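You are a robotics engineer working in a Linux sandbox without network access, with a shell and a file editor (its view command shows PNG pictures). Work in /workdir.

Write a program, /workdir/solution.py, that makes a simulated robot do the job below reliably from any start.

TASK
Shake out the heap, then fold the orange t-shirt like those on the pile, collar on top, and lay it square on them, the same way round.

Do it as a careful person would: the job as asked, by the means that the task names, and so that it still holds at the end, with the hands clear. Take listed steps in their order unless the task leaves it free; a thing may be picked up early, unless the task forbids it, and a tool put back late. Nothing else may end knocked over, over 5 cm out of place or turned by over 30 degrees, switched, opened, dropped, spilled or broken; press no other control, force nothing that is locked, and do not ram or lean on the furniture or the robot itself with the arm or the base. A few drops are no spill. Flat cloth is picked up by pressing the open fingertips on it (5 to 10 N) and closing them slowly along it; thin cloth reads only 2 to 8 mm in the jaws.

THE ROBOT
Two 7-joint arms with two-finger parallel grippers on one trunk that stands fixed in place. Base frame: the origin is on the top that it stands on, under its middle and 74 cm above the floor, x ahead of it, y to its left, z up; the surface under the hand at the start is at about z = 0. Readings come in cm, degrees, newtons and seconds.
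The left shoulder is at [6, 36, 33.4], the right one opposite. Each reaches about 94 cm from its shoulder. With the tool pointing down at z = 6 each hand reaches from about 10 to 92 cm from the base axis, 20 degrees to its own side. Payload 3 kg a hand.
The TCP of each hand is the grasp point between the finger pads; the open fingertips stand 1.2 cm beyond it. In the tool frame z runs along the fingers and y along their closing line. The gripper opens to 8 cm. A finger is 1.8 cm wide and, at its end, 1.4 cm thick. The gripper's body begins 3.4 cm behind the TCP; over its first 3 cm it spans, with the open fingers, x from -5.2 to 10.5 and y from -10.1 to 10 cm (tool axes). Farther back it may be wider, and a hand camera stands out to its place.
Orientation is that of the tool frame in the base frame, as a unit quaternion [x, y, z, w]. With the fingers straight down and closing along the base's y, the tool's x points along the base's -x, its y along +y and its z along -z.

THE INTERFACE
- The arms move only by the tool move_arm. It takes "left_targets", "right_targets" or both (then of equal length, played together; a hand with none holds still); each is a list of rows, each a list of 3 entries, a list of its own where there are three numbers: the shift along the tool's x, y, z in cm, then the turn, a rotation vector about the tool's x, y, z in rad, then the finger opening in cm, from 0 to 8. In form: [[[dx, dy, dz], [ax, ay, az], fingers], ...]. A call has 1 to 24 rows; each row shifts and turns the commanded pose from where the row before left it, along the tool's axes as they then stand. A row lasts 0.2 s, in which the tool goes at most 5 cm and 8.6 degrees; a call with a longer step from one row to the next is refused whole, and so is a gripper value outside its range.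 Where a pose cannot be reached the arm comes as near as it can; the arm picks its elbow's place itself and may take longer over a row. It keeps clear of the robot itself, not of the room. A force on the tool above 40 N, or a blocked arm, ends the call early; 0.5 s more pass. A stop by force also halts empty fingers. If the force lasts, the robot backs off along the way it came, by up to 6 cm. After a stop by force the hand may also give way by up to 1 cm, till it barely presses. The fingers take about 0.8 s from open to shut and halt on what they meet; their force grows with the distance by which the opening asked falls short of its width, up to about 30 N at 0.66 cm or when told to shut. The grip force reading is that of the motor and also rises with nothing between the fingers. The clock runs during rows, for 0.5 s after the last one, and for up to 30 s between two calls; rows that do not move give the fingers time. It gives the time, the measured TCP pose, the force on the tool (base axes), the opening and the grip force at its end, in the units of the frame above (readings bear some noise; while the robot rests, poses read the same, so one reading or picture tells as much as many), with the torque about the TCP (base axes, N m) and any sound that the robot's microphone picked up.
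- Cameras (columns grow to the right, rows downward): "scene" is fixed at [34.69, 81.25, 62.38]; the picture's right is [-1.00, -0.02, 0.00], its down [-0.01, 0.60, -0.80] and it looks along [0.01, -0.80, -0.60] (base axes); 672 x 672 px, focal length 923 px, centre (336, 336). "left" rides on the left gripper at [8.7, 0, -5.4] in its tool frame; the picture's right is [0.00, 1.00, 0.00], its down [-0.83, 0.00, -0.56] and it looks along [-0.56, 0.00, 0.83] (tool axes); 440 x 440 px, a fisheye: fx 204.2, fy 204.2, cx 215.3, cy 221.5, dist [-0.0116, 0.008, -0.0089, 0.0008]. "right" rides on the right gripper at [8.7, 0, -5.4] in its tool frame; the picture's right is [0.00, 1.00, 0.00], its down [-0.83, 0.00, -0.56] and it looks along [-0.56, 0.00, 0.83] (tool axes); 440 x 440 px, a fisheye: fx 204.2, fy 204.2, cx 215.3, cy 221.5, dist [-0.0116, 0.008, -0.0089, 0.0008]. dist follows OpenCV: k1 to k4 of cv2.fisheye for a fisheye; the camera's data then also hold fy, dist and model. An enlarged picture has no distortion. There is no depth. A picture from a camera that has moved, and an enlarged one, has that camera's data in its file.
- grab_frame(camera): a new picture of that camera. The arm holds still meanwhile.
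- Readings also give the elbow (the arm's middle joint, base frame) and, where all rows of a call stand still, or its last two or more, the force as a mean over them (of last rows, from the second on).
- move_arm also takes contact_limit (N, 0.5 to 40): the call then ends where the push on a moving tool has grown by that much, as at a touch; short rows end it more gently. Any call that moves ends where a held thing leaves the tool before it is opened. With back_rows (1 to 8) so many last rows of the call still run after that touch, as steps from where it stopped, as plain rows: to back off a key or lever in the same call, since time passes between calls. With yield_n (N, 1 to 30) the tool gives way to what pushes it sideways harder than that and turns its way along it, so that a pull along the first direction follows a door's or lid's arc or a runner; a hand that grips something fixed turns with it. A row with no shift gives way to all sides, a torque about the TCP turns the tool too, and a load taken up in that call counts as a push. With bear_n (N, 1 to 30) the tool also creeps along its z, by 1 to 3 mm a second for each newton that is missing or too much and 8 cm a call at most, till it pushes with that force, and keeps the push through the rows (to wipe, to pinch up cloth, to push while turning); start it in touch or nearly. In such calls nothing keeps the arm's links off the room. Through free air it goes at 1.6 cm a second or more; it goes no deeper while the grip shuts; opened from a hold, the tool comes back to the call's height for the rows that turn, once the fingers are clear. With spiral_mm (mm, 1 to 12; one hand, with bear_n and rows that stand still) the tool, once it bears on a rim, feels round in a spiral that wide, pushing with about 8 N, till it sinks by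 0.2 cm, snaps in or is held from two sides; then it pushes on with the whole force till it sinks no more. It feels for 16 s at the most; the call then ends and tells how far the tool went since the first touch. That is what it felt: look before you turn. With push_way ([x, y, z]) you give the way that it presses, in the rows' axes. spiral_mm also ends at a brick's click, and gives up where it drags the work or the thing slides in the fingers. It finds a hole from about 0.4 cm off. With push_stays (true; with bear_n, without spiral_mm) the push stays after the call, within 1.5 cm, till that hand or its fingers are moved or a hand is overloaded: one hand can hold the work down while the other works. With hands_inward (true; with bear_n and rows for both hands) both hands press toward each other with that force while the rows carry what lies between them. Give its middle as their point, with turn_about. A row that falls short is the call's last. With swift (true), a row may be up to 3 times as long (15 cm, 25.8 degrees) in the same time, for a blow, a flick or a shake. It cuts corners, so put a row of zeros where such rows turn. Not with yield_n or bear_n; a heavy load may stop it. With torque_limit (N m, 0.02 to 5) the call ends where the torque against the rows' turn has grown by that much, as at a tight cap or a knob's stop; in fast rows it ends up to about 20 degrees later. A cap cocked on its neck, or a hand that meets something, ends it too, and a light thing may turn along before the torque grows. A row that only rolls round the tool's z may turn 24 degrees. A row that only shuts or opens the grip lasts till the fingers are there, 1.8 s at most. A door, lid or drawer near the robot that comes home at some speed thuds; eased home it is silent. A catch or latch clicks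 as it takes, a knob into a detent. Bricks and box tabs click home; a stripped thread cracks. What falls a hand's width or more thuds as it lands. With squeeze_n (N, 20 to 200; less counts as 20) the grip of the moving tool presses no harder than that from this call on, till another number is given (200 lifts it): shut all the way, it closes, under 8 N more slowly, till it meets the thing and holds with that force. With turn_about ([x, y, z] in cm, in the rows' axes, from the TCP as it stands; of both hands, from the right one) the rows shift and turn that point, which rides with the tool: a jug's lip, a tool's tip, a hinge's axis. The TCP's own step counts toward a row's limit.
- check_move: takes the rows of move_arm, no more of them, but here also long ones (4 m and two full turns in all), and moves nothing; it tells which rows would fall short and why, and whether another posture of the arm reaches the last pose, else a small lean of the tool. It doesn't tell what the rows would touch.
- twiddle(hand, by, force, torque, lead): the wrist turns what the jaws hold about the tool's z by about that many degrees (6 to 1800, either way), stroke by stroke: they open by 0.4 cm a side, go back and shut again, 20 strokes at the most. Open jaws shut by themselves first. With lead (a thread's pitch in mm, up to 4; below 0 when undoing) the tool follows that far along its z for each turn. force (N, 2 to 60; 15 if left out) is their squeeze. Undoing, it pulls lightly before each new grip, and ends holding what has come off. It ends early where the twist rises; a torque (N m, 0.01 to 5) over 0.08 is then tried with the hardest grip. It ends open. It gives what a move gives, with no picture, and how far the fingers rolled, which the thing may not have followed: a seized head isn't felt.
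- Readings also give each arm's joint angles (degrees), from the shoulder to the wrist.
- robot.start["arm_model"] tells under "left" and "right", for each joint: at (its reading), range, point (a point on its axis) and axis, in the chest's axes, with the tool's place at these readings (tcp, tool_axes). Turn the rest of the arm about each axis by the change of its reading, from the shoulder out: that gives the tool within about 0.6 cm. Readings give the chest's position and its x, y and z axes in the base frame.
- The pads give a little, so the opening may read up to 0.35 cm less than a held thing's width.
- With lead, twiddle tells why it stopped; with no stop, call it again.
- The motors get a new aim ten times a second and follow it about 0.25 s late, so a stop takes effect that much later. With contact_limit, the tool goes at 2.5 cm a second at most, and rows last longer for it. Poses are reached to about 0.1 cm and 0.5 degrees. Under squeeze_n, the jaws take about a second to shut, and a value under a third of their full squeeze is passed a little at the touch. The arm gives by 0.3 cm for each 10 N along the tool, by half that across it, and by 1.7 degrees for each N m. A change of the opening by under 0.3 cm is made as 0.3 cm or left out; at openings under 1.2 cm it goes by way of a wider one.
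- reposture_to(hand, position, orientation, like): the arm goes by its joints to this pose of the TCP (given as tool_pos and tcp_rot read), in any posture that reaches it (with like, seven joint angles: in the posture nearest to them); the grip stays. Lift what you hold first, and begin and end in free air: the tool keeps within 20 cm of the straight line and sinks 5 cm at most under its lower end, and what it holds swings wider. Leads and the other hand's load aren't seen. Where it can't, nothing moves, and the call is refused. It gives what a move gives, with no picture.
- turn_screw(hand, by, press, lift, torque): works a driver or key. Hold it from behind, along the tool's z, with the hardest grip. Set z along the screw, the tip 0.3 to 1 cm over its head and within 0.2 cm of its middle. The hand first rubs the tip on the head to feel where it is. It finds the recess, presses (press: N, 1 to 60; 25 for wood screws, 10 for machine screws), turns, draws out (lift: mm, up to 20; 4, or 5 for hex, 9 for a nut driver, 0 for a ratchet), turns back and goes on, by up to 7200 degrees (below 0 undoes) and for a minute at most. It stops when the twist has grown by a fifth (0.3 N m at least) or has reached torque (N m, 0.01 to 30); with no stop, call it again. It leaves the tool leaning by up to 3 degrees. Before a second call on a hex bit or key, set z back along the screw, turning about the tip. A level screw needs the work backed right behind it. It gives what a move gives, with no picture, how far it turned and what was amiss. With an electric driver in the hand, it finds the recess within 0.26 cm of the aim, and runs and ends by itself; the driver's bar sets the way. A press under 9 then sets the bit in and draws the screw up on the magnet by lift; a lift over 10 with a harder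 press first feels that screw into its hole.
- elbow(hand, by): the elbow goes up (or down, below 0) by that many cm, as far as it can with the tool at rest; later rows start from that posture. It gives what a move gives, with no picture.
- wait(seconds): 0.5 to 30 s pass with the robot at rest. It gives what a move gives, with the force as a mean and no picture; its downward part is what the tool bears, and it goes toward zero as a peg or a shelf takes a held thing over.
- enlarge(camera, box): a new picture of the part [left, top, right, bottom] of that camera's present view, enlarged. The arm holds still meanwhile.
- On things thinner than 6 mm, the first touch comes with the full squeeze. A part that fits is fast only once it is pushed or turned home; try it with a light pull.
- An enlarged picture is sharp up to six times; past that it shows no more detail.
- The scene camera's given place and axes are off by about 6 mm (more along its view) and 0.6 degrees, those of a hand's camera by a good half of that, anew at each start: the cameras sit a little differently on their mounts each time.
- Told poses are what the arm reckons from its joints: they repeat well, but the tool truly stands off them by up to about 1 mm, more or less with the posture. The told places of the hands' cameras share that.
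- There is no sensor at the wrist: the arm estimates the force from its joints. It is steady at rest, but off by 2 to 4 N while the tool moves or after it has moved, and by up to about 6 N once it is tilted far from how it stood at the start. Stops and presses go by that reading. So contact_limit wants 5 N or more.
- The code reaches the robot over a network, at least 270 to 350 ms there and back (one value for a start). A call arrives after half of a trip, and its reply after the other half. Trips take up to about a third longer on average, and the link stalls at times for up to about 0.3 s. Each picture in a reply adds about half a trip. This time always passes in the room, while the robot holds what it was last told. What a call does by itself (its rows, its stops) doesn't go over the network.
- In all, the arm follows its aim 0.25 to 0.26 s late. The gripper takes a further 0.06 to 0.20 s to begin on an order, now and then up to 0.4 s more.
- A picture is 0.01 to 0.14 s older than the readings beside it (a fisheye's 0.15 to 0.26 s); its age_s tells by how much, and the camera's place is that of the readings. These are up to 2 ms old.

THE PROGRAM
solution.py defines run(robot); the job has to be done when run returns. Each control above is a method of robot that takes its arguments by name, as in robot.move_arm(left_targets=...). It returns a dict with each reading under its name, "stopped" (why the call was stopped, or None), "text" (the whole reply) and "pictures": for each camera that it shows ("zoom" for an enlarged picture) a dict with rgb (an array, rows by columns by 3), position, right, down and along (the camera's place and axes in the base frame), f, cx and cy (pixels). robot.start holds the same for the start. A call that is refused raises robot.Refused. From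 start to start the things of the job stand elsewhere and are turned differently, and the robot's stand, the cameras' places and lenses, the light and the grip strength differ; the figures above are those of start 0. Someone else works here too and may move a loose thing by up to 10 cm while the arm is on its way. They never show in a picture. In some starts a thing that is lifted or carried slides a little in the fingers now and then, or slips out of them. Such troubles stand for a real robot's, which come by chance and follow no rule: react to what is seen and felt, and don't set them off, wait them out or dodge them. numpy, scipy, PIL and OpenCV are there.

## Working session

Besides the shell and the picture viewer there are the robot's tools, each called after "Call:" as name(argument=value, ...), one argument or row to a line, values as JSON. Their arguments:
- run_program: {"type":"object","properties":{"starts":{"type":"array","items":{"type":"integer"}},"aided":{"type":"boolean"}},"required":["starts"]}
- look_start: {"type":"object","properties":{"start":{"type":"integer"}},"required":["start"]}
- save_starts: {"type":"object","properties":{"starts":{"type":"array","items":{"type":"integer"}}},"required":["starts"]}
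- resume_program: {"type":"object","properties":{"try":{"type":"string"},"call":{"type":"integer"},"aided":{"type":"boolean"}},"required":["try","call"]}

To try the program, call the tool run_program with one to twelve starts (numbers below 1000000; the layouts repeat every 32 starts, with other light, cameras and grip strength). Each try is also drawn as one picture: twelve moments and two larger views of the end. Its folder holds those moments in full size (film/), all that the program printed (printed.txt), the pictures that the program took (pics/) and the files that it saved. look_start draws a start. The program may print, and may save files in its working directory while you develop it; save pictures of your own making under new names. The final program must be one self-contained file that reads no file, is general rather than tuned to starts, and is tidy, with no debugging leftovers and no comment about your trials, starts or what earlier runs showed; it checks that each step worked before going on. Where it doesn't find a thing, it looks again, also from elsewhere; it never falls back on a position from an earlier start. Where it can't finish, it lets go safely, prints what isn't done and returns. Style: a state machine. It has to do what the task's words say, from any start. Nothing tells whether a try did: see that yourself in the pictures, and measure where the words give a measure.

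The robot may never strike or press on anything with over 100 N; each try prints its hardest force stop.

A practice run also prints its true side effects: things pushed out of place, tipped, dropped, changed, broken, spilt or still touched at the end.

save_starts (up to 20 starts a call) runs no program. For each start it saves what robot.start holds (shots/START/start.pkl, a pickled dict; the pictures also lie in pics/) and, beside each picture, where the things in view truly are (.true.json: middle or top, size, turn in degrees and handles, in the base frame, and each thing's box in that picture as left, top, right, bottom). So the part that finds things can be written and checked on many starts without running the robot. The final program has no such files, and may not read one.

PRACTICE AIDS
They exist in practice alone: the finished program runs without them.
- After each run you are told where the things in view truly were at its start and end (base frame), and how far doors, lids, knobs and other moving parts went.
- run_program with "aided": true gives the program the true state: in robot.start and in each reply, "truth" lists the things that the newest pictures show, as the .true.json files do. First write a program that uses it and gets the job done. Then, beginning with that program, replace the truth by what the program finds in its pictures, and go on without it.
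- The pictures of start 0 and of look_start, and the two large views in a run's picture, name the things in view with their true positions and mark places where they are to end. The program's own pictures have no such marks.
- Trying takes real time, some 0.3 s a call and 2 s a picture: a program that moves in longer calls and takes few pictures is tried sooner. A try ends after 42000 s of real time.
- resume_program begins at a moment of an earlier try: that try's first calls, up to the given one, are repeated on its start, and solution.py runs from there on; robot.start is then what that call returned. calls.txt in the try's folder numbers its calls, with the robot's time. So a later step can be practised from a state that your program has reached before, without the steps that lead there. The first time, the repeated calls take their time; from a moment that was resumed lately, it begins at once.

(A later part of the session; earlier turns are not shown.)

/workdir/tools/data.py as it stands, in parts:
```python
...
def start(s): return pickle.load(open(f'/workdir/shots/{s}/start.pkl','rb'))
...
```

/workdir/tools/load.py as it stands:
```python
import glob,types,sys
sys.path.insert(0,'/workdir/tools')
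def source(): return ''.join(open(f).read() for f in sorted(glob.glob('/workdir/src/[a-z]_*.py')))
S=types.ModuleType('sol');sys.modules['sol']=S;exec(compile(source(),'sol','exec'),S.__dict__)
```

View /workdir/viz/a.png

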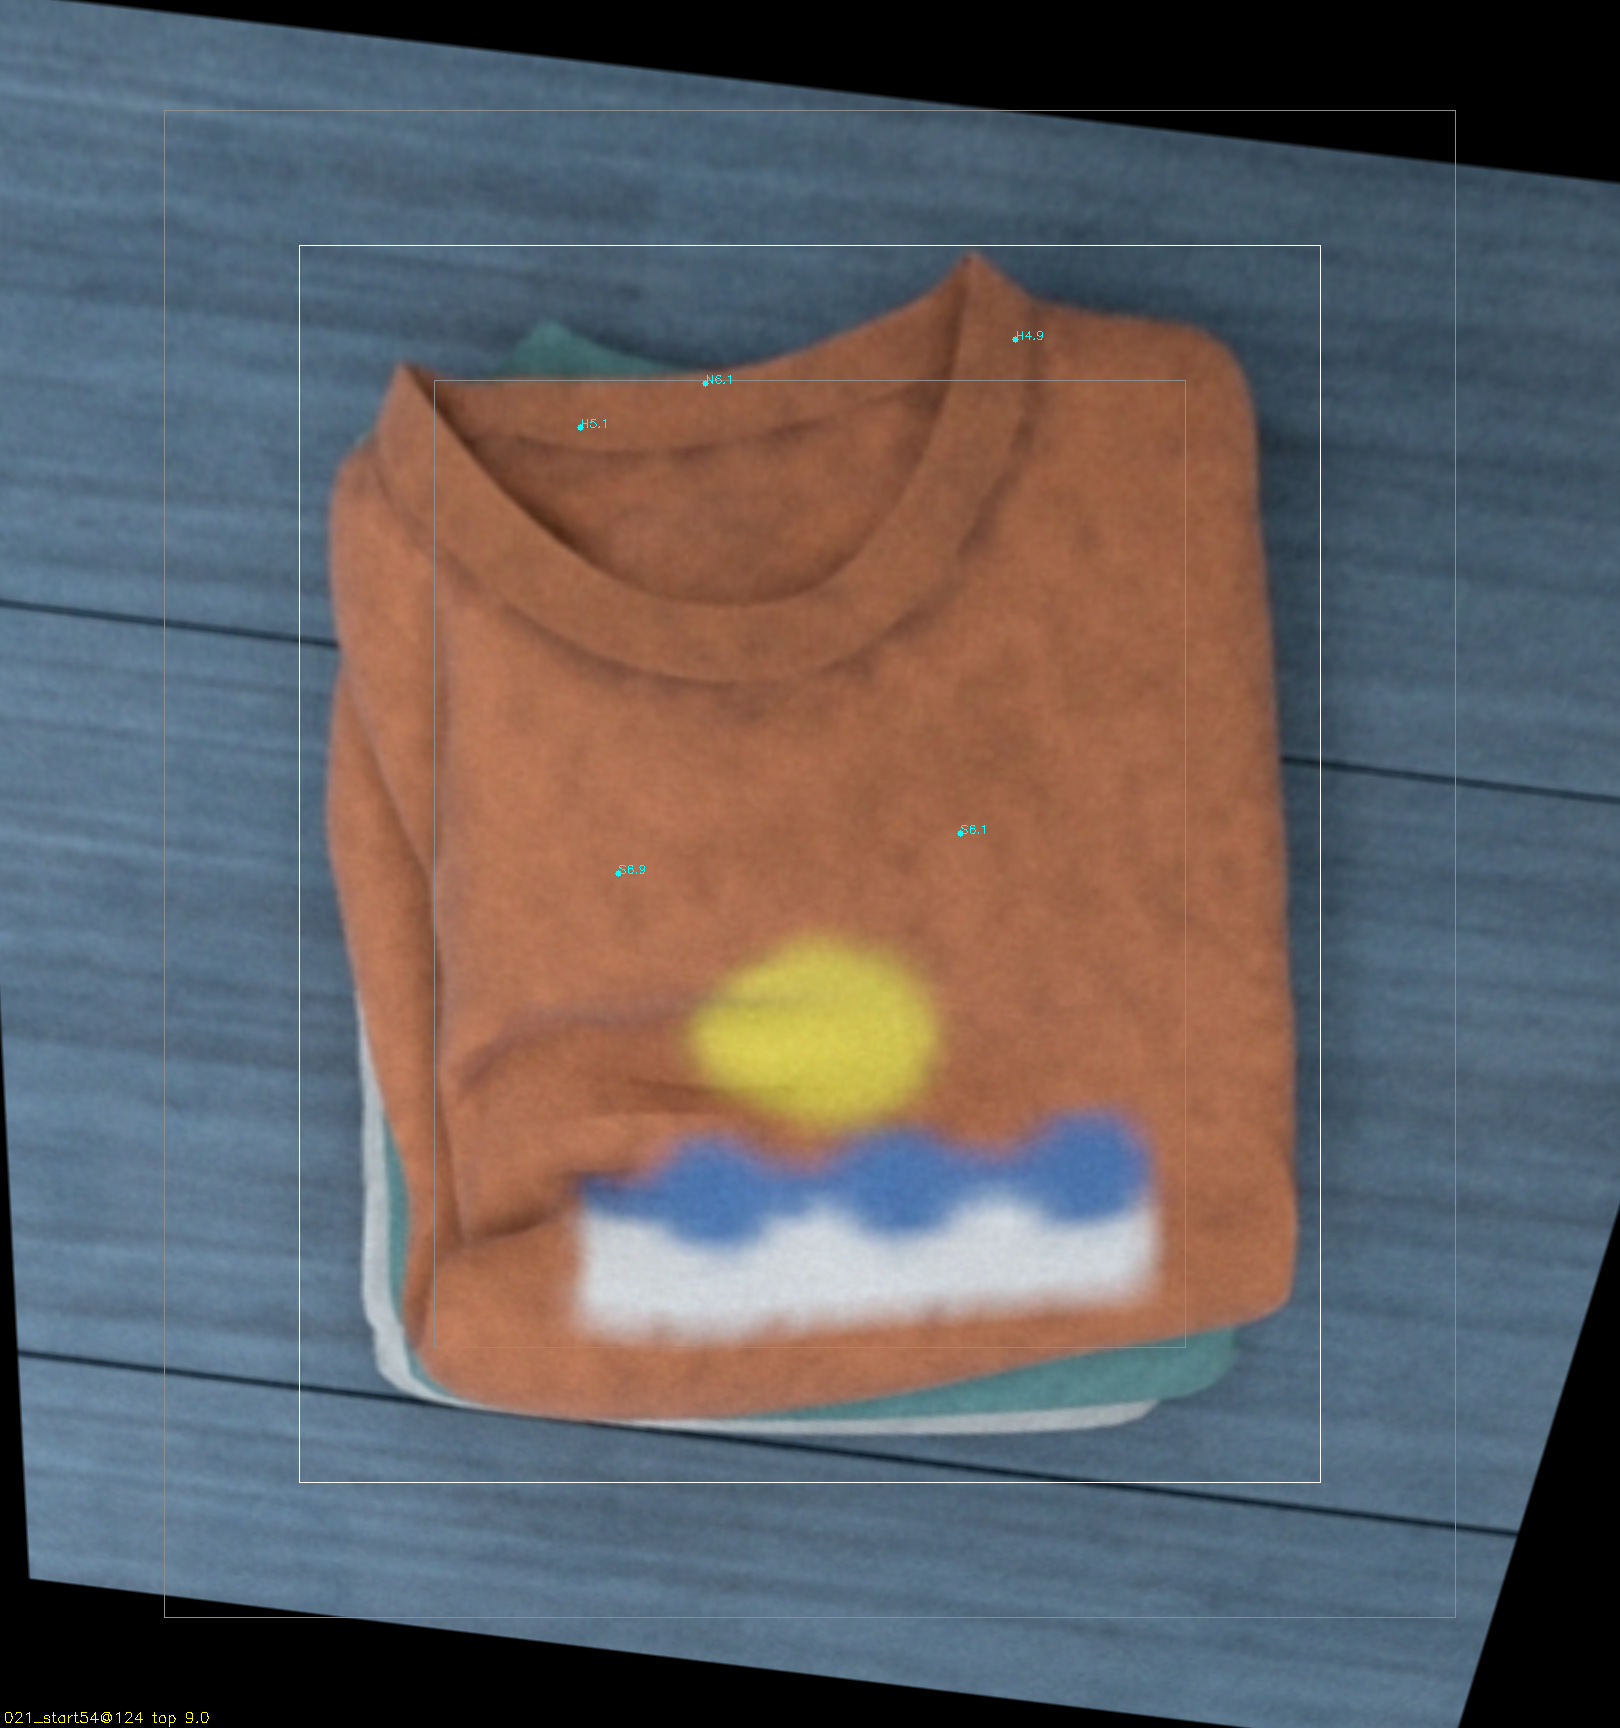

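```bash
cd /workdir; cat tools/final.py; cat runs/021_start54/notes.txt; ls runs/021_start54; python3 - <<'E'
import pickle
d=pickle.load(open('shots/0/start.pkl','rb'))
import json
print(json.dumps(d['arm_model'],default=str))
E
```

```text
# final.py RUN.. : last look at the pile, redrawn from above, with the pile's true outline (white), +-2.5 (grey) and true corners
import sys,glob,pickle,numpy as np,cv2
sys.path.insert(0,'/workdir/tools')
from geo import *
opt=dict(a.split('=') for a in sys.argv[1:] if '=' in a); s=float(opt.get('s',14)); per=int(opt.get('per',4)); z=float(opt.get('z',6.0))
ims=[]
for run in [a for a in sys.argv[1:] if '=' not in a]:
  for d in sorted(glob.glob(f'/workdir/runs/{run}*'),key=lambda d:int(d.split('start')[1])):
    try: P=[p for p in pickle.load(open(d+'/pics.pkl','rb')) if p['tag'] in('check','adjust') and p['cam']=='right']
    except Exception: continue
    P=[p for p in P if p['zoom']] or P
    for p in (P if opt.get('all') else P[-1:]):
        import data
        st=int(d.split('start')[1]); T=data.thing(p,'teal') or data.pile(st%32); O=data.thing(p,'orange')
        c=np.array(T['centre'][:2]); a=np.radians(T['yaw']+90); f=np.array([np.cos(a),np.sin(a)]); l=np.array([-f[1],f[0]])
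        u=16-np.arange(int(32*s))/s; v=15-np.arange(int(30*s))/s; U,V=np.meshgrid(u,v,indexing='ij')
        X=c+U[...,None]*f+V[...,None]*l
        uu,vv=project(p,np.dstack([X,np.full_like(U,z)])); im=cv2.remap(p['rgb'],uu.astype('f4'),vv.astype('f4'),cv2.INTER_LINEAR)
        px=lambda a,b:(int((15-b)*s),int((16-a)*s))
        for g,col in((0,(255,255,255)),(2.5,(140,140,140)),(-2.5,(140,140,140))):
            cv2.rectangle(im,px(11.45+g,9.45+g),px(-11.45-g,-9.45-g),col,1)
        if O:
            for k,q in enumerate(O['own_corners']+[O['neck']]):
                r=np.array(q[:2])-c; cv2.circle(im,px(r@f,r@l),3,(0,255,255),-1); cv2.putText(im,'HHSSN'[k]+'%.1f'%q[2],px(r@f,r@l),0,.4,(0,255,255),1)
        cv2.putText(im,d.split('/')[-1]+f"@{p['call']}"+(f" top {O['top_z']}" if O else ''),(3,im.shape[0]-6),0,.5,(255,255,0),1); ims.append(im)
while len(ims)>per and len(ims)%per: ims.append(0*ims[0])
out=np.vstack([np.hstack(ims[i:i+per]) for i in range(0,len(ims),per)])
cv2.imwrite('/workdir/viz/a.png',out[...,::-1]);print(out.shape)
== survey call 0 t 0 real 0
   open 0.21 top 10.6
== inspect call 4 t 3.6 real 18
   open 0.21 top 10.6
== hang call 7 t 8.3 real 35
   open 0.21 top 10.6
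== inspect call 14 t 37.2 real 832
   ends ([[ 44.7,  24.1],
       [ 37.6, -20.4]])
   spread Spread(top=([24. ,  5.2]), down=([ 1. , -0.2]), length=19.80, misfit=2.24)
   open 0.43 top 5.5
== shake_open call 17 t 40.5 real 847
   open 0.43 top 5.5
== inspect call 24 t 69.9 real 1450
   ends ([[ 31.5,  11.2],
       [ 65.5, -23.3]])
   spread Spread(top=([34.7, -5. ]), down=([0.9, 0.4]), length=30.48, misfit=1.58)
   open 0.7 top 2.9
== shake_open call 27 t 74.3 real 1468
   open 0.7 top 2.9
== inspect call 35 t 107.1 real 2044
   hem Hem(middle=([31.9,  0.1]), up=([1., 0.]), width=(31.16), error=(0.54))
   open 0.71 top 2.0
== turn_over call 38 t 111.5 real 2058
   TROUBLE stopped in row 12 (left hand): the force on the tool passed its limit at 50 N (the readings are from after the stop); the commanded pose is now the measured one
   open 0.71 top 2.0
== recover call 41 t 121.0 real 2154
   open 0.71 top 2.0
== inspect call 42 t 124.9 real 2196
   hem Hem(middle=([31.7, -0. ]), up=([1., 0.]), width=(29.22), error=(2.43))
   open 0.7 top 2.0
== turn_over call 45 t 127.6 real 2207
   open 0.7 top 2.0
== inspect call 54 t 169.5 real 2687
   hem Hem(middle=([63.7, -0. ]), up=([-1.,  0.]), width=(29.11), error=(2.34))
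   spread Spread(top=([24.6, -0.7]), down=([1., 0.]), length=39.22, misfit=1.35)
   open 0.78 top 3.2
== inspect_sides call 58 t 177.7 real 2712
   spread Spread(top=([24.6, -0.2]), down=([ 1., -0.]), length=39.07, misfit=1.53)
   cuffs [array([13.9, 18.7]), array([10.8, 21.3])] over [{'sleeve': array([13.9, 18.7]), 'hem': array([36.7, 14.9])}, {'sleeve': array([10.8, 21.3]), 'hem': array([36.7, 13.9])}]
   open 0.78 top 3.2
== pull_sleeve call 61 t 180.3 real 2720
   open 0.78 top 3.2
== inspect_sides call 66 t 195.3 real 2866
   spread Spread(top=([24.7,  2.2]), down=([ 1., -0.]), length=39.02, misfit=0.78)
   cuffs [array([11.3, 23.4]), array([11.4, 23.5])] over [{'sleeve': array([11.3, 23.4]), 'hem': array([35.9, 15. ])}, {'sleeve': array([11.4, 23.5]), 'hem': array([36.8, 15. ])}]
   open 0.85 top 3.3
== fold_side call 69 t 199.0 real 2879
   TROUBLE a hand did not get to its place
   open 0.85 top 3.3
== recover call 70 t 205.0 real 2889
   open 0.85 top 3.3
== inspect_sides call 70 t 205.0 real 2889
   spread Spread(top=([24.6,  2.3]), down=([ 1., -0.]), length=39.06, misfit=0.78)
   cuffs [array([11.7, 23.4]), array([11.7, 23.4])] over [{'sleeve': array([11.7, 23.4]), 'hem': array([36., 15.])}, {'sleeve': array([11.7, 23.4]), 'hem': array([36.7, 15.1])}]
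   open 0.85 top 3.3
== fold_side call 74 t 210.7 real 2908
   open 0.85 top 3.3
== inspect_sides call 81 t 234.6 real 3140
   spread Spread(top=([24.7,  1.3]), down=([1., 0.]), length=39.26, misfit=0.78)
   cuffs [array([14.6,  8. ]), array([10.6, 23.1])] over [{}, {'sleeve': array([10.6, 23.1]), 'hem': array([36.4, 15.2])}]
   open 0.64 top 4.3
== fold_side call 85 t 242.7 real 3167
   TROUBLE a hand did not get to its place
   open 0.64 top 4.3
== recover call 86 t 248.3 real 3180
   open 0.64 top 4.3
== inspect_sides call 86 t 248.3 real 3180
   spread Spread(top=([24.8,  1. ]), down=([1., 0.]), length=39.21, misfit=0.76)
   cuffs [array([14.6,  8.2]), array([10.4, 22.9])] over [{}, {'sleeve': array([10.4, 22.9]), 'hem': array([36.2, 15.2])}]
   open 0.64 top 4.3
== fold_side call 90 t 254.6 real 3202
   open 0.64 top 4.3
== inspect_sides call 97 t 289.1 real 3598
   spread Spread(top=([25. ,  0.9]), down=([ 1., -0.]), length=39.47, misfit=0.58)
   cuffs [array([13.9,  7.9]), array([14.2,  8.3])] over [{}, {}]
   open 0.44 top 4.2
== fold_hem call 101 t 297.2 real 3627
   open 0.44 top 4.2
== inspect_packet call 107 t 317.5 real 3925
   packet Box(centre=([35.4,  0.4]), forward=([-1. , -0.1]), length=(20.06), width=(17.15))
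   excess 1.0 off [-13.3  42.5] turn -182.0 pile 21.0 17.1
   open 0.23 top 6.6
== stack call 115 t 335.6 real 3972
   open 0.23 top 6.6
== check call 121 t 360.2 real 4444
   packet Box(centre=([ 55.7, -39.4]), forward=([1. , 0.2]), length=(20.34), width=(16.91))
   excess 0.4 off [0.4 0. ] turn 2.7 pile 21.0 17.1
   open 0.23 top 9.0
calls.txt
film
film.png
log.txt
notes.txt
pics
pics.pkl
printed.txt
solution.py
state0.pkl
state101.pkl
state107.pkl
state115.pkl
state121.pkl
state14.pkl
state17.pkl
state24.pkl
state27.pkl
state35.pkl
state38.pkl
state4.pkl
state41.pkl
state42.pkl
state45.pkl
state54.pkl
state58.pkl
state61.pkl
state66.pkl
state69.pkl
state7.pkl
state70.pkl
state74.pkl
state81.pkl
state85.pkl
state86.pkl
state90.pkl
state97.pkl
{"left": {"at": [9.64, -56.63, -22.99, 165.94, -20.4, 69.69, 3.81], "range": [[-164.0, 164.0], [-99.0, 99.0], [-164.0, 164.0], [6.0, 174.0], [-164.0, 164.0], [-33.0, 179.0], [-209.0, 119.0]], "point": [[6.0, 36.0, 0.0], [6.0, 36.0, 0.0], [-20.02, 40.42, 17.39], [-15.36, 42.9, 23.73], [23.45, 43.17, 17.67], [23.45, 43.17, 17.67], [32.23, 42.59, 6.97]], "axis": [[0.0, 0.0, -1.0], [0.1675, 0.9859, 0.0], [0.8233, -0.1399, -0.5501], [-0.0576, 0.9436, -0.3261], [-0.9358, 0.0628, 0.3468], [0.0672, 0.9977, 0.0008], [-0.0004, -0.0008, 1.0]], "slides": [false, false, false, false, false, false, false], "tcp": [32.23, 42.6, -3.03], "tool_axes": [[-1.0, 0.0008, -0.0004], [0.0008, 1.0, 0.0008], [0.0004, 0.0008, -1.0]]}, "right": {"at": [-1.99, 27.52, 54.13, 98.66, -24.13, 66.35, 59.06], "range": [[-164.0, 164.0], [-99.0, 99.0], [-164.0, 164.0], [6.0, 174.0], [-164.0, 164.0], [-33.0, 179.0], [-209.0, 119.0]], "point": [[6.0, -36.0, 0.0], [6.0, -36.0, 0.0], [20.59, -36.51, 28.03], [25.11, -29.97, 25.79], [47.67, 1.03, 17.28], [47.67, 1.03, 17.28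], [52.2, 8.57, 6.58]], "axis": [[0.0, 0.0, 1.0], [0.0347, 0.9994, 0.0], [0.4618, -0.016, 0.8868], [-0.6979, 0.6106, 0.3744], [0.4717, 0.7852, -0.4012], [-0.8572, 0.5149, 0.0], [0.0, -0.0001, -1.0]], "slides": [false, false, false, false, false, false, false], "tcp": [52.2, 8.57, -3.42], "tool_axes": [[-1.0, 0.001, 0.0], [0.001, 1.0, -0.0001], [0.0, -0.0001, -1.0]]}}
```

```bash
cd /workdir; sed -n 66,82p runs/021_start54/calls.txt | cut -c1-300; sed -n 60,90p runs/021_start54/log.txt | cut -c1-330; cat tools/mock.py
```

```text
66 195.3 s move_arm
67 199.0 s move_arm
68 199.5 s grab_frame
69 200.1 s enlarge
70 205.0 s move_arm
71 207.8 s move_arm
72 210.7 s reposture_to
73 211.1 s grab_frame
74 211.7 s enlarge
75 216.3 s move_arm
76 220.7 s move_arm
77 222.7 s elbow
78 224.9 s move_arm
79 228.2 s move_arm
80 231.3 s move_arm
81 234.6 s move_arm
82 238.8 s move_arm
81 fold_side move_arm t=234.6 n=9 L(60.7,6.2,12.2) g3.0 Fz-0.6 J(16,30,13,111,-9,41) R(36.2,-4.2,12.4) g2.97 Fz-0.5 J(34,8,13,142,-8,41)  
82 inspect_sides move_arm t=238.8 n=16 L(54.4,3.7,25.5) g5.71 Fz-0.6 J(15,16,19,109,1,64) R(36.1,-15.8,25.6) g5.68 Fz-0.1 J(19,-22,12,152,11,59)  
83 inspect_sides move_arm t=242.7 n=15 L(48.1,1.5,38.0) g8.01 Fz-1.2 J(17,3,21,107,5,78) R(35.9,-27.4,38.0) g7.98 Fz0.1 J(-3,-40,14,145,11,84)  
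86 fold_side move_arm t=248.3 n=18 L(47.5,0.4,36.7) g7.39 Fz-0.6 J(18,-0,22,113,2,70) R(61.2,-12.8,12.9) g3.53 Fz0.3 J(-10,32,34,112,-21,48)  [('left hand out of reach, approached as far as the arm can', 'row 11 (row 11: the arm would meet the other arm; short by 2.7 cm and 3.0 degrees)')]
87 inspect_sides move_arm t=252.7 n=10 L(48.2,-2.7,38.0) g7.98 Fz-0.2 J(19,6,23,103,2,76) R(36.0,-31.9,38.0) g8.01 Fz-0.2 J(-118,56,139,145,-27,92)  
88 inspect_sides elbow t=254.6 n=0 L(48.2,-2.7,38.0) g7.98 Fz0.1 J(19,6,23,103,2,76) R(36.0,-31.8,38.0) g8.01 Fz0.1 J(-150,42,162,146,-9,84)  
91 fold_side move_arm t=262.0 n=21 L(39.9,-14.8,21.4) g4.98 Fz0.5 J(23,22,35,112,-16,50) R(36.0,-32.1,38.0) g8.01 Fz-0.3 J(-138,51,145,148,-9,82)  
92 fold_side move_arm t=267.0 n=20 L(35.7,-20.7,13.1) g3.5 Fz0.5 J(26,38,40,105,-33,48) R(61.2,-12.9,13.0) g3.5 Fz0.6 J(-24,43,50,105,-25,61)  
93 fold_side elbow t=268.9 n=0 L(35.7,-20.7,13.1) g3.5 Fz0.6 J(26,38,40,105,-33,48) R(61.2,-12.9,12.9) g3.5 Fz-0.1 J(4,31,18,106,1,57)  
94 fold_side move_arm t=270.6 n=3 L(35.5,-20.7,2.3) g3.5 Fz-0.3 J(31,50,33,102,-40,40) R(61.2,-12.7,2.4) g3.5 Fz0.8 J(11,40,11,110,-10,35)  
95 fold_side move_arm t=273.9 n=12 L(35.6,-19.3,1.6) g0.25 Fz8.9 J(31,49,32,105,-41,37) R(61.3,-11.1,1.6) g0.53 Fz9.7 J(13,42,11,108,-10,35)  
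96 fold_side move_arm t=276.8 n=10 L(34.9,5.6,2.2) g0.22 Fz2.7 J(7,29,34,141,-40,32) R(60.9,-0.6,2.3) g0.25 Fz3.8 J(24,45,10,101,-12,34)  
97 fold_side move_arm t=289.1 n=9 L(35.1,7.3,12.4) g3.02 Fz-0.3 J(-7,7,51,147,-15,40) R(61.0,-2.6,12.3) g3.05 Fz-1.1 J(20,33,12,105,-9,44)  
98 inspect_sides move_arm t=293.3 n=16 L(41.8,4.4,25.5) g5.63 Fz-0.4 J(-12,-4,51,132,11,58) R(48.5,-15.2,25.5) g5.63 Fz-0.5 J(9,-2,16,132,6,60)  
99 inspect_sides move_arm t=297.2 n=15 L(48.4,1.3,38.1) g8.01 Fz0.0 J(-11,5,50,106,3,79) R(36.0,-27.6,38.1) g8.01 Fz-0.7 J(6,-39,6,146,6,83)  
102 fold_hem move_arm t=302.3 n=13 L(55.2,4.5,25.5) g5.8 Fz-0.1 J(-17,13,49,121,-1,45) R(48.9,-16.9,25.4) g5.8 Fz0.4 J(26,-9,-4,142,13,44)  
103 fold_hem move_arm t=305.7 n=12 L(61.7,7.6,13.0) g3.5 Fz0.2 J(-12,34,39,114,-19,36) R(61.6,-6.2,13.0) g3.5 Fz0.1 J(23,28,4,112,12,36)  
104 fold_hem move_arm t=307.2 n=3 L(61.8,7.7,2.8) g3.5 Fz-0.6 J(-6,46,31,110,-27,28) R(61.7,-6.1,2.8) g3.5 Fz-0.3 J(22,41,6,110,12,25)  
105 fold_hem move_arm t=310.5 n=12 L(60.8,6.4,2.1) g0.64 Fz6.6 J(-4,47,30,111,-28,26) R(62.8,-4.8,1.8) g0.64 Fz8.4 J(22,44,6,106,12,26)  
106 fold_hem move_arm t=314.4 n=15 L(36.6,6.7,3.9) g0.39 Fz1.9 J(-15,32,47,144,-9,27) R(36.6,-5.0,3.9) g0.36 Fz0.7 J(12,25,25,140,40,33)  
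107 fold_hem move_arm t=317.5 n=9 L(36.7,8.7,14.2) g2.46 Fz-1.3 J(-45,14,79,148,9,41) R(36.6,-7.1,14.2) g2.49 Fz-0.7 J(8,5,26,145,39,48)  
108 inspect_packet move_arm t=321.1 n=13 L(36.4,14.3,26.2) g5.26 Fz-1.0 J(-96,31,130,149,-19,62) R(47.7,-23.4,26.0) g5.29 Fz-1.9 J(-3,-9,19,138,6,61)  
109 inspect_packet move_arm t=324.3 n=12 L(36.0,19.9,38.0) g7.98 Fz-1.1 J(-109,43,143,141,-18,83) R(58.7,-39.4,37.8) g7.98 Fz-1.3 J(-14,1,11,108,-1,81)  
110 inspect_packet elbow t=326.0 n=0 L(36.0,19.9,38.0) g7.98 Fz-0.7 J(-134,35,163,142,-5,80) R(58.7,-39.4,37.8) g7.98 Fz-0.3 J(-14,1,11,108,-1,81)  
112 inspect_packet move_arm t=329.8 n=7 L(39.6,0.9,38.0) g7.98 Fz-0.5 J(-93,11,140,120,0,76) R(36.1,-28.1,37.9) g7.98 Fz-1.0 J(-6,-40,16,145,11,84)  
113 inspect_packet reposture_to t=335.6 n=0 L(39.6,0.9,38.0) g7.98 Fz-1.8 J(42,-8,2,120,7,76) R(36.1,-28.1,37.9) g7.98 Fz-1.1 J(-6,-40,16,145,11,84)  
116 stack move_arm t=342.5 n=19 L(43.3,8.1,13.0) g6.16 Fz0.1 J(34,9,0,141,25,35) R(44.9,-5.1,13.0) g5.88 Fz-0.1 J(15,14,21,134,8,38)  
117 stack move_arm t=344.6 n=3 L(43.3,8.1,3.0) g6.16 Fz-0.7 J(22,25,13,138,11,23) R(45.0,-5.2,3.0) g5.88 Fz-0.4 J(18,29,18,132,3,25)  
118 stack move_arm t=347.9 n=12 L(40.7,7.7,1.9) g0.81 Fz10.6 J(23,26,14,141,12,19) R(42.4,-5.3,1.9) g0.67 Fz8.6 J(19,29,18,136,3,21)  
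119 stack move_arm t=353.2 n=22 L(63.6,-31.3,27.4) g0.76 Fz-1.0 J(40,53,14,64,-12,22) R(65.9,-44.6,27.3) g0.62 Fz1.2 J(-4,6,-5,128,32,27)  
120 stack move_arm t=357.2 n=12 L(48.0,-33.9,8.0) g0.78 Fz0.6 J(52,59,10,73,-12,27) R(49.3,-47.2,7.4) g0.62 Fz2.6 J(-8,15,-6,144,-11,24)  [('left hand out of reach, approached as far as the arm can', 'row 12 (row 12: the arm would meet the other arm; short by 1.0 cm and 0.0 degrees)')]
from load import S;from data import *;from layouts import WALL
import numpy as np,cv2,sys,time
from scipy.spatial.transform import Rotation as Rot
np.set_printoptions(precision=1,suppress=True,linewidth=200)
D=survey()
LEFT={**{i:55 for i in range(32)},4:60,8:60,10:60,21:60,7:65,14:65,18:65,30:65,16:70}
HALF=[(0,.8),(3,.55),(5,0),(6,.7),(13.5,4.3),(23.5,10.5),(19.5,18.3),(15.6,17)]
def flat(L,l=None,r=None):
    side=lambda w:[(v,u) for u,v in HALF]+[(L,15.6)] if w is None else [(v,u) for u,v in HALF[:4]]+[(2.2,w),(L,w)]
    return np.array(side(l)+[(v,-u) for v,u in side(r)[::-1]])
PULL=True
class Mock:
    class Refused(Exception): pass
    def __init__(m,s):
        m.start=start(s);m.s=s;m.r={k:v for k,v in m.start.items() if k not in('pictures','arm_model')};m.rows=0;m.calls=0;m.log=[]
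        m.tc={h:S.PlanView(m.start['pictures'][h],0,(22,48,-10,50)).table_colour for h in S.HANDS}
        v=S.PlanView(D[s][1],4,(10,WALL[s]-1,LEFT[s]-132,0),m.tc['right']);m.pile=v.blobs(v.teal(),200)[0].outline
        v=S.PlanView(D[s][1],8,(10,WALL[s]-1,LEFT[s]-132,0),m.tc['right']);m.pot=v.blobs(v.orange(),50)[0].outline
        t=thing(D[s][0],'orange');t0=thing(D[0][3],'orange');v=S.PlanView(D[0][3],.6,(20,64,10,54),S.PlanView(start(0)['pictures']['left'],0,(22,48,-10,50)).table_colour)
        o=v.blobs(v.orange(),100)[0].outline-t0['centre'][:2];a=np.radians(S.bearing(np.subtract(t['neck'],t['centre']))-S.bearing(np.subtract(t0['neck'],t0['centre'])))
        m.shirt=o@np.array([[np.cos(a),np.sin(a)],[-np.sin(a),np.cos(a)]])+t['centre'][:2];m.z=.6;m.print=False
    def move_arm(m,left_targets=None,right_targets=None,**k):
        if m.job.trail: m.trail=list(m.job.trail)
        m.calls+=1;m.rows+=len(left_targets or right_targets);r=dict(m.r);f=3 if k.get('swift') else 1
        for h,rows in(('left',left_targets),('right',right_targets)):
            if not rows: continue
            assert len(rows)<=24
            p=np.array(r[h+'_tool_pos']);R=Rot.from_quat(r[h+'_tcp_rot'])
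            for d,a,g in rows:
                assert np.linalg.norm(d)<=5*f and np.degrees(np.linalg.norm(a))<=8.6*f and 0<=g<=8,(d,a,g)
                p=p+R.apply(d);R=R*Rot.from_rotvec(a)
                if g>.35 and r[h+'_finger_gap']<.35: m.rel[h]=p.copy();m.log.append((m.job.state,'rel',h,p,R))
                r[h+'_finger_gap']=max(g,.3)
            if 'bear_n' in k: m.log.append((m.job.state,'pin',h,p,R))
            r[h+'_tool_pos']=p.tolist();r[h+'_tcp_rot']=R.as_quat().tolist();r[h+'_elbow']=[0,0,99]
        r['stopped']=None;m.r=r
        if m.rel: m.script();m.rel={}
        return r
    rel={}
    def script(m):
        st=m.job.state;c=np.mean(list(m.rel.values()),0)[:2]
        if st=='hang': m.shirt=c+np.array([(0,-2),(6,15),(6,32),(0,44),(-4,36),(-7,20)])
        if st=='shake_open':
            x=m.trail[-3]['left'].place[0]+2.5;L=min(31,c[0]+4-x);m.shirt=np.array([x+L,c[1]])+np.array([(0,23),(3,22),(7,15.6),(L,15.6),(L,-15.6),(7,-15.6),(3,-22),(0,-23)])*[-1,1]
        if st=='turn_over':
            x=m.trail[3]['left'].place[0];m.L=min(43,(c[0]-x+41.5)/2+2);m.o=np.array([x,c[1]]);m.shirt=m.o+flat(m.L)*[1,1];m.print=False;m.w={}
            if PULL: m.shirt[:,1]=np.clip(m.shirt[:,1],c[1]-19.7,c[1]+19.7)
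        if st=='pull_sleeve': m.shirt=m.o+flat(m.L);m.shirt[:,1]=np.maximum(m.shirt[:,1],m.o[1]-(19.7 if m.job.side=='left' else 99))
        if st=='fold_side': m.w[m.job.side]=8.3;m.shirt=m.o+flat(m.L,m.w.get('left'),m.w.get('right'))
        if st=='fold_hem': m.shirt=m.o+flat(22.4,8.5,8.5)
        if st=='stack': m.shirt=m.pile;m.z=5.7;m.print=True
    def elbow(m,**k): return m.r
    def reposture_to(m,**k): return m.r
    def wait(m,**k): return m.r
    def render(m,h):
        cam=m.job.arms.camera(h);u,v=np.meshgrid(np.arange(440.),np.arange(440.));x=(u-cam['cx'])/cam['f'];y=(v-cam['cy'])/cam['fy'];d=np.hypot(x,y)+1e-9;th=d*(1+.0116*d*d)
        ray=(np.sin(th)*x/d)[...,None]*cam['right']+(np.sin(th)*y/d)[...,None]*cam['down']+np.cos(th)[...,None]*cam['along']
        hit=lambda z:cam['position'][:2]+ray[...,:2]*((z-cam['position'][2])/np.minimum(ray[...,2],-1e-3))[...,None]
        P=hit(0);im=np.ones((440,440,3));im[(P[...,0]>WALL[m.s])|(P[...,1]>LEFT[m.s])|(P[...,1]<LEFT[m.s]-133)]=(1.52,1.23,1)
        for poly,z,c in((m.pile,4,(1.1,1.33,1.15)),(m.pot,8,(1.3,.65,.4)),(m.shirt,m.z,(1.9,.95,.55))):
            T=cv2.fillPoly(np.zeros((1000,2000),'u1'),[((poly+[0,100])[:,::-1]*10).round().astype('i4')],1);Q=hit(z)
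            im[cv2.remap(T,((Q[...,1]+100)*10).astype('f4'),(Q[...,0]*10).astype('f4'),0)>0]=c
        if m.print: im[np.linalg.norm(hit(0)-m.shirt.mean(0),axis=-1)<2]=(2,1.8,.5)
        return dict(cam,rgb=np.clip(im*m.tc[h],0,255).astype('u1'))
    def grab_frame(m,camera): m.calls+=1;return {'pictures':{camera:m.render(camera)}}
    def enlarge(m,camera,box): m.calls+=1;return {'pictures':{'zoom':m.render(camera)}}
def go(s,verbose=False):
    m=Mock(s);t=time.process_time();m.job=job=S.Job(m);trail=[]
    for n in ('survey', 'inspect', 'hang', 'shake_open', 'turn_over', 'inspect_sides', 'pull_sleeve', 'fold_side', 'fold_hem', 'inspect_packet', 'stack', 'check', 'recover', 'give_up'):
        if not hasattr(job,n): continue
        def w(n=n,f=getattr(job,n)):
            job.state=n;trail.append(n[:6])
            if n=='recover' or len(trail)>26: raise KeyError
            return f()
        setattr(job,n,w)
    try: job.run()
    except KeyError: pass
    print(s,'wall',WALL[s],trail[-2:],len(trail),'top %.0f,%.0f L %.0f'%(*getattr(m,'o',(0,0)),getattr(m,'L',0)),'rows',m.rows,'calls',m.calls,'cpu %.0f'%(time.process_time()-t),'|',*['%s.%s.%s(%d,%d)'%(st[-4:],k,h[0],*l) for st,k,h,p,R in m.log for z in[-R.as_matrix()[:,2]] for l in[np.round(S.unit(z[:2])*np.degrees(np.arccos(min(z[2],1))))] if np.linalg.norm(l)>22])
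    if verbose:
        for st,k,h,p,R in m.log: M=R.as_matrix();print('   ',st,k,h,p,'cam dir',M[:2,0],'lean',S.unit(-M[:2,2])*np.degrees(np.arccos(min(-M[2,2],1))))
if __name__=='__main__':
    ss=[int(a) for a in sys.argv[1:]] or range(32)
    for s in ss: go(s,len(ss)==1)
```

```bash
cd /workdir; cat tools/rows.py; python3 tools/rows.py 021 54 s=9 skip=4 per=4
```

```text
# rows.py RUN [starts...] : one row of plan views (zoom pics) per start -> viz/a.png
import sys,glob,re,pickle,numpy as np,cv2
sys.path.insert(0,'/workdir/tools')
from geo import *
run=sys.argv[1]; starts=[int(a) for a in sys.argv[2:] if a.isdigit()]
opt=dict(a.split('=') for a in sys.argv[2:] if '=' in a)
s=float(opt.get('s',3.2)); tags=opt.get('tags','').split(',') if 'tags' in opt else None
x0,x1,y0,y1=[int(v) for v in opt.get('box','5,75,-35,50').split(',')]
z=float(opt.get('z',0.6)); per=int(opt.get('per',7))
dirs=sorted(glob.glob(f'/workdir/runs/{run}_start*'),key=lambda d:int(d.split('start')[1]))
rows=[]
for d in dirs:
    st=int(d.split('start')[1])
    if starts and st not in starts: continue
    try: P=pickle.load(open(d+'/pics.pkl','rb'))
    except Exception: continue
    ims=[]
    for k,p in enumerate(P):
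        last=k+1==len(P) or P[k+1]['call']!=p['call']+1
        if not (p['zoom'] or (last and p['tag']!='survey' and opt.get('all'))): continue
        if tags and p['tag'] not in tags: continue
        im=grid(top(p,z,x0,x1,y0,y1,s),x0,x1,y0,y1,s) if opt.get('grid','1')=='1' else top(p,z,x0,x1,y0,y1,s)
        cv2.putText(im,f"{st} {p['tag']}@{p['call']}",(3,im.shape[0]-6),0,0.5,(255,255,255),1)
        ims.append(im)
    ims=ims[int(opt.get('skip',0)):]
    if opt.get('flow'): rows+=ims
    elif ims: rows.append(ims[-per:] if opt.get('tail') else ims[:per])
if opt.get('flow'): rows=[rows[i:i+per] for i in range(0,len(rows),per)]
n=max(map(len,rows)); blank=np.zeros_like(rows[0][0])
out=np.vstack([np.hstack(r+[blank]*(n-len(r))) for r in rows])
cv2.imwrite('/workdir/viz/a.png',out[...,::-1]);print(out.shape)
(630, 3060, 3)
```

```bash
cd /workdir; python3 tools/rows.py 021 54 s=8 skip=5 per=3 flow=1 box=20,70,-27,27 grid=0
```

```text
(1200, 1296, 3)
```

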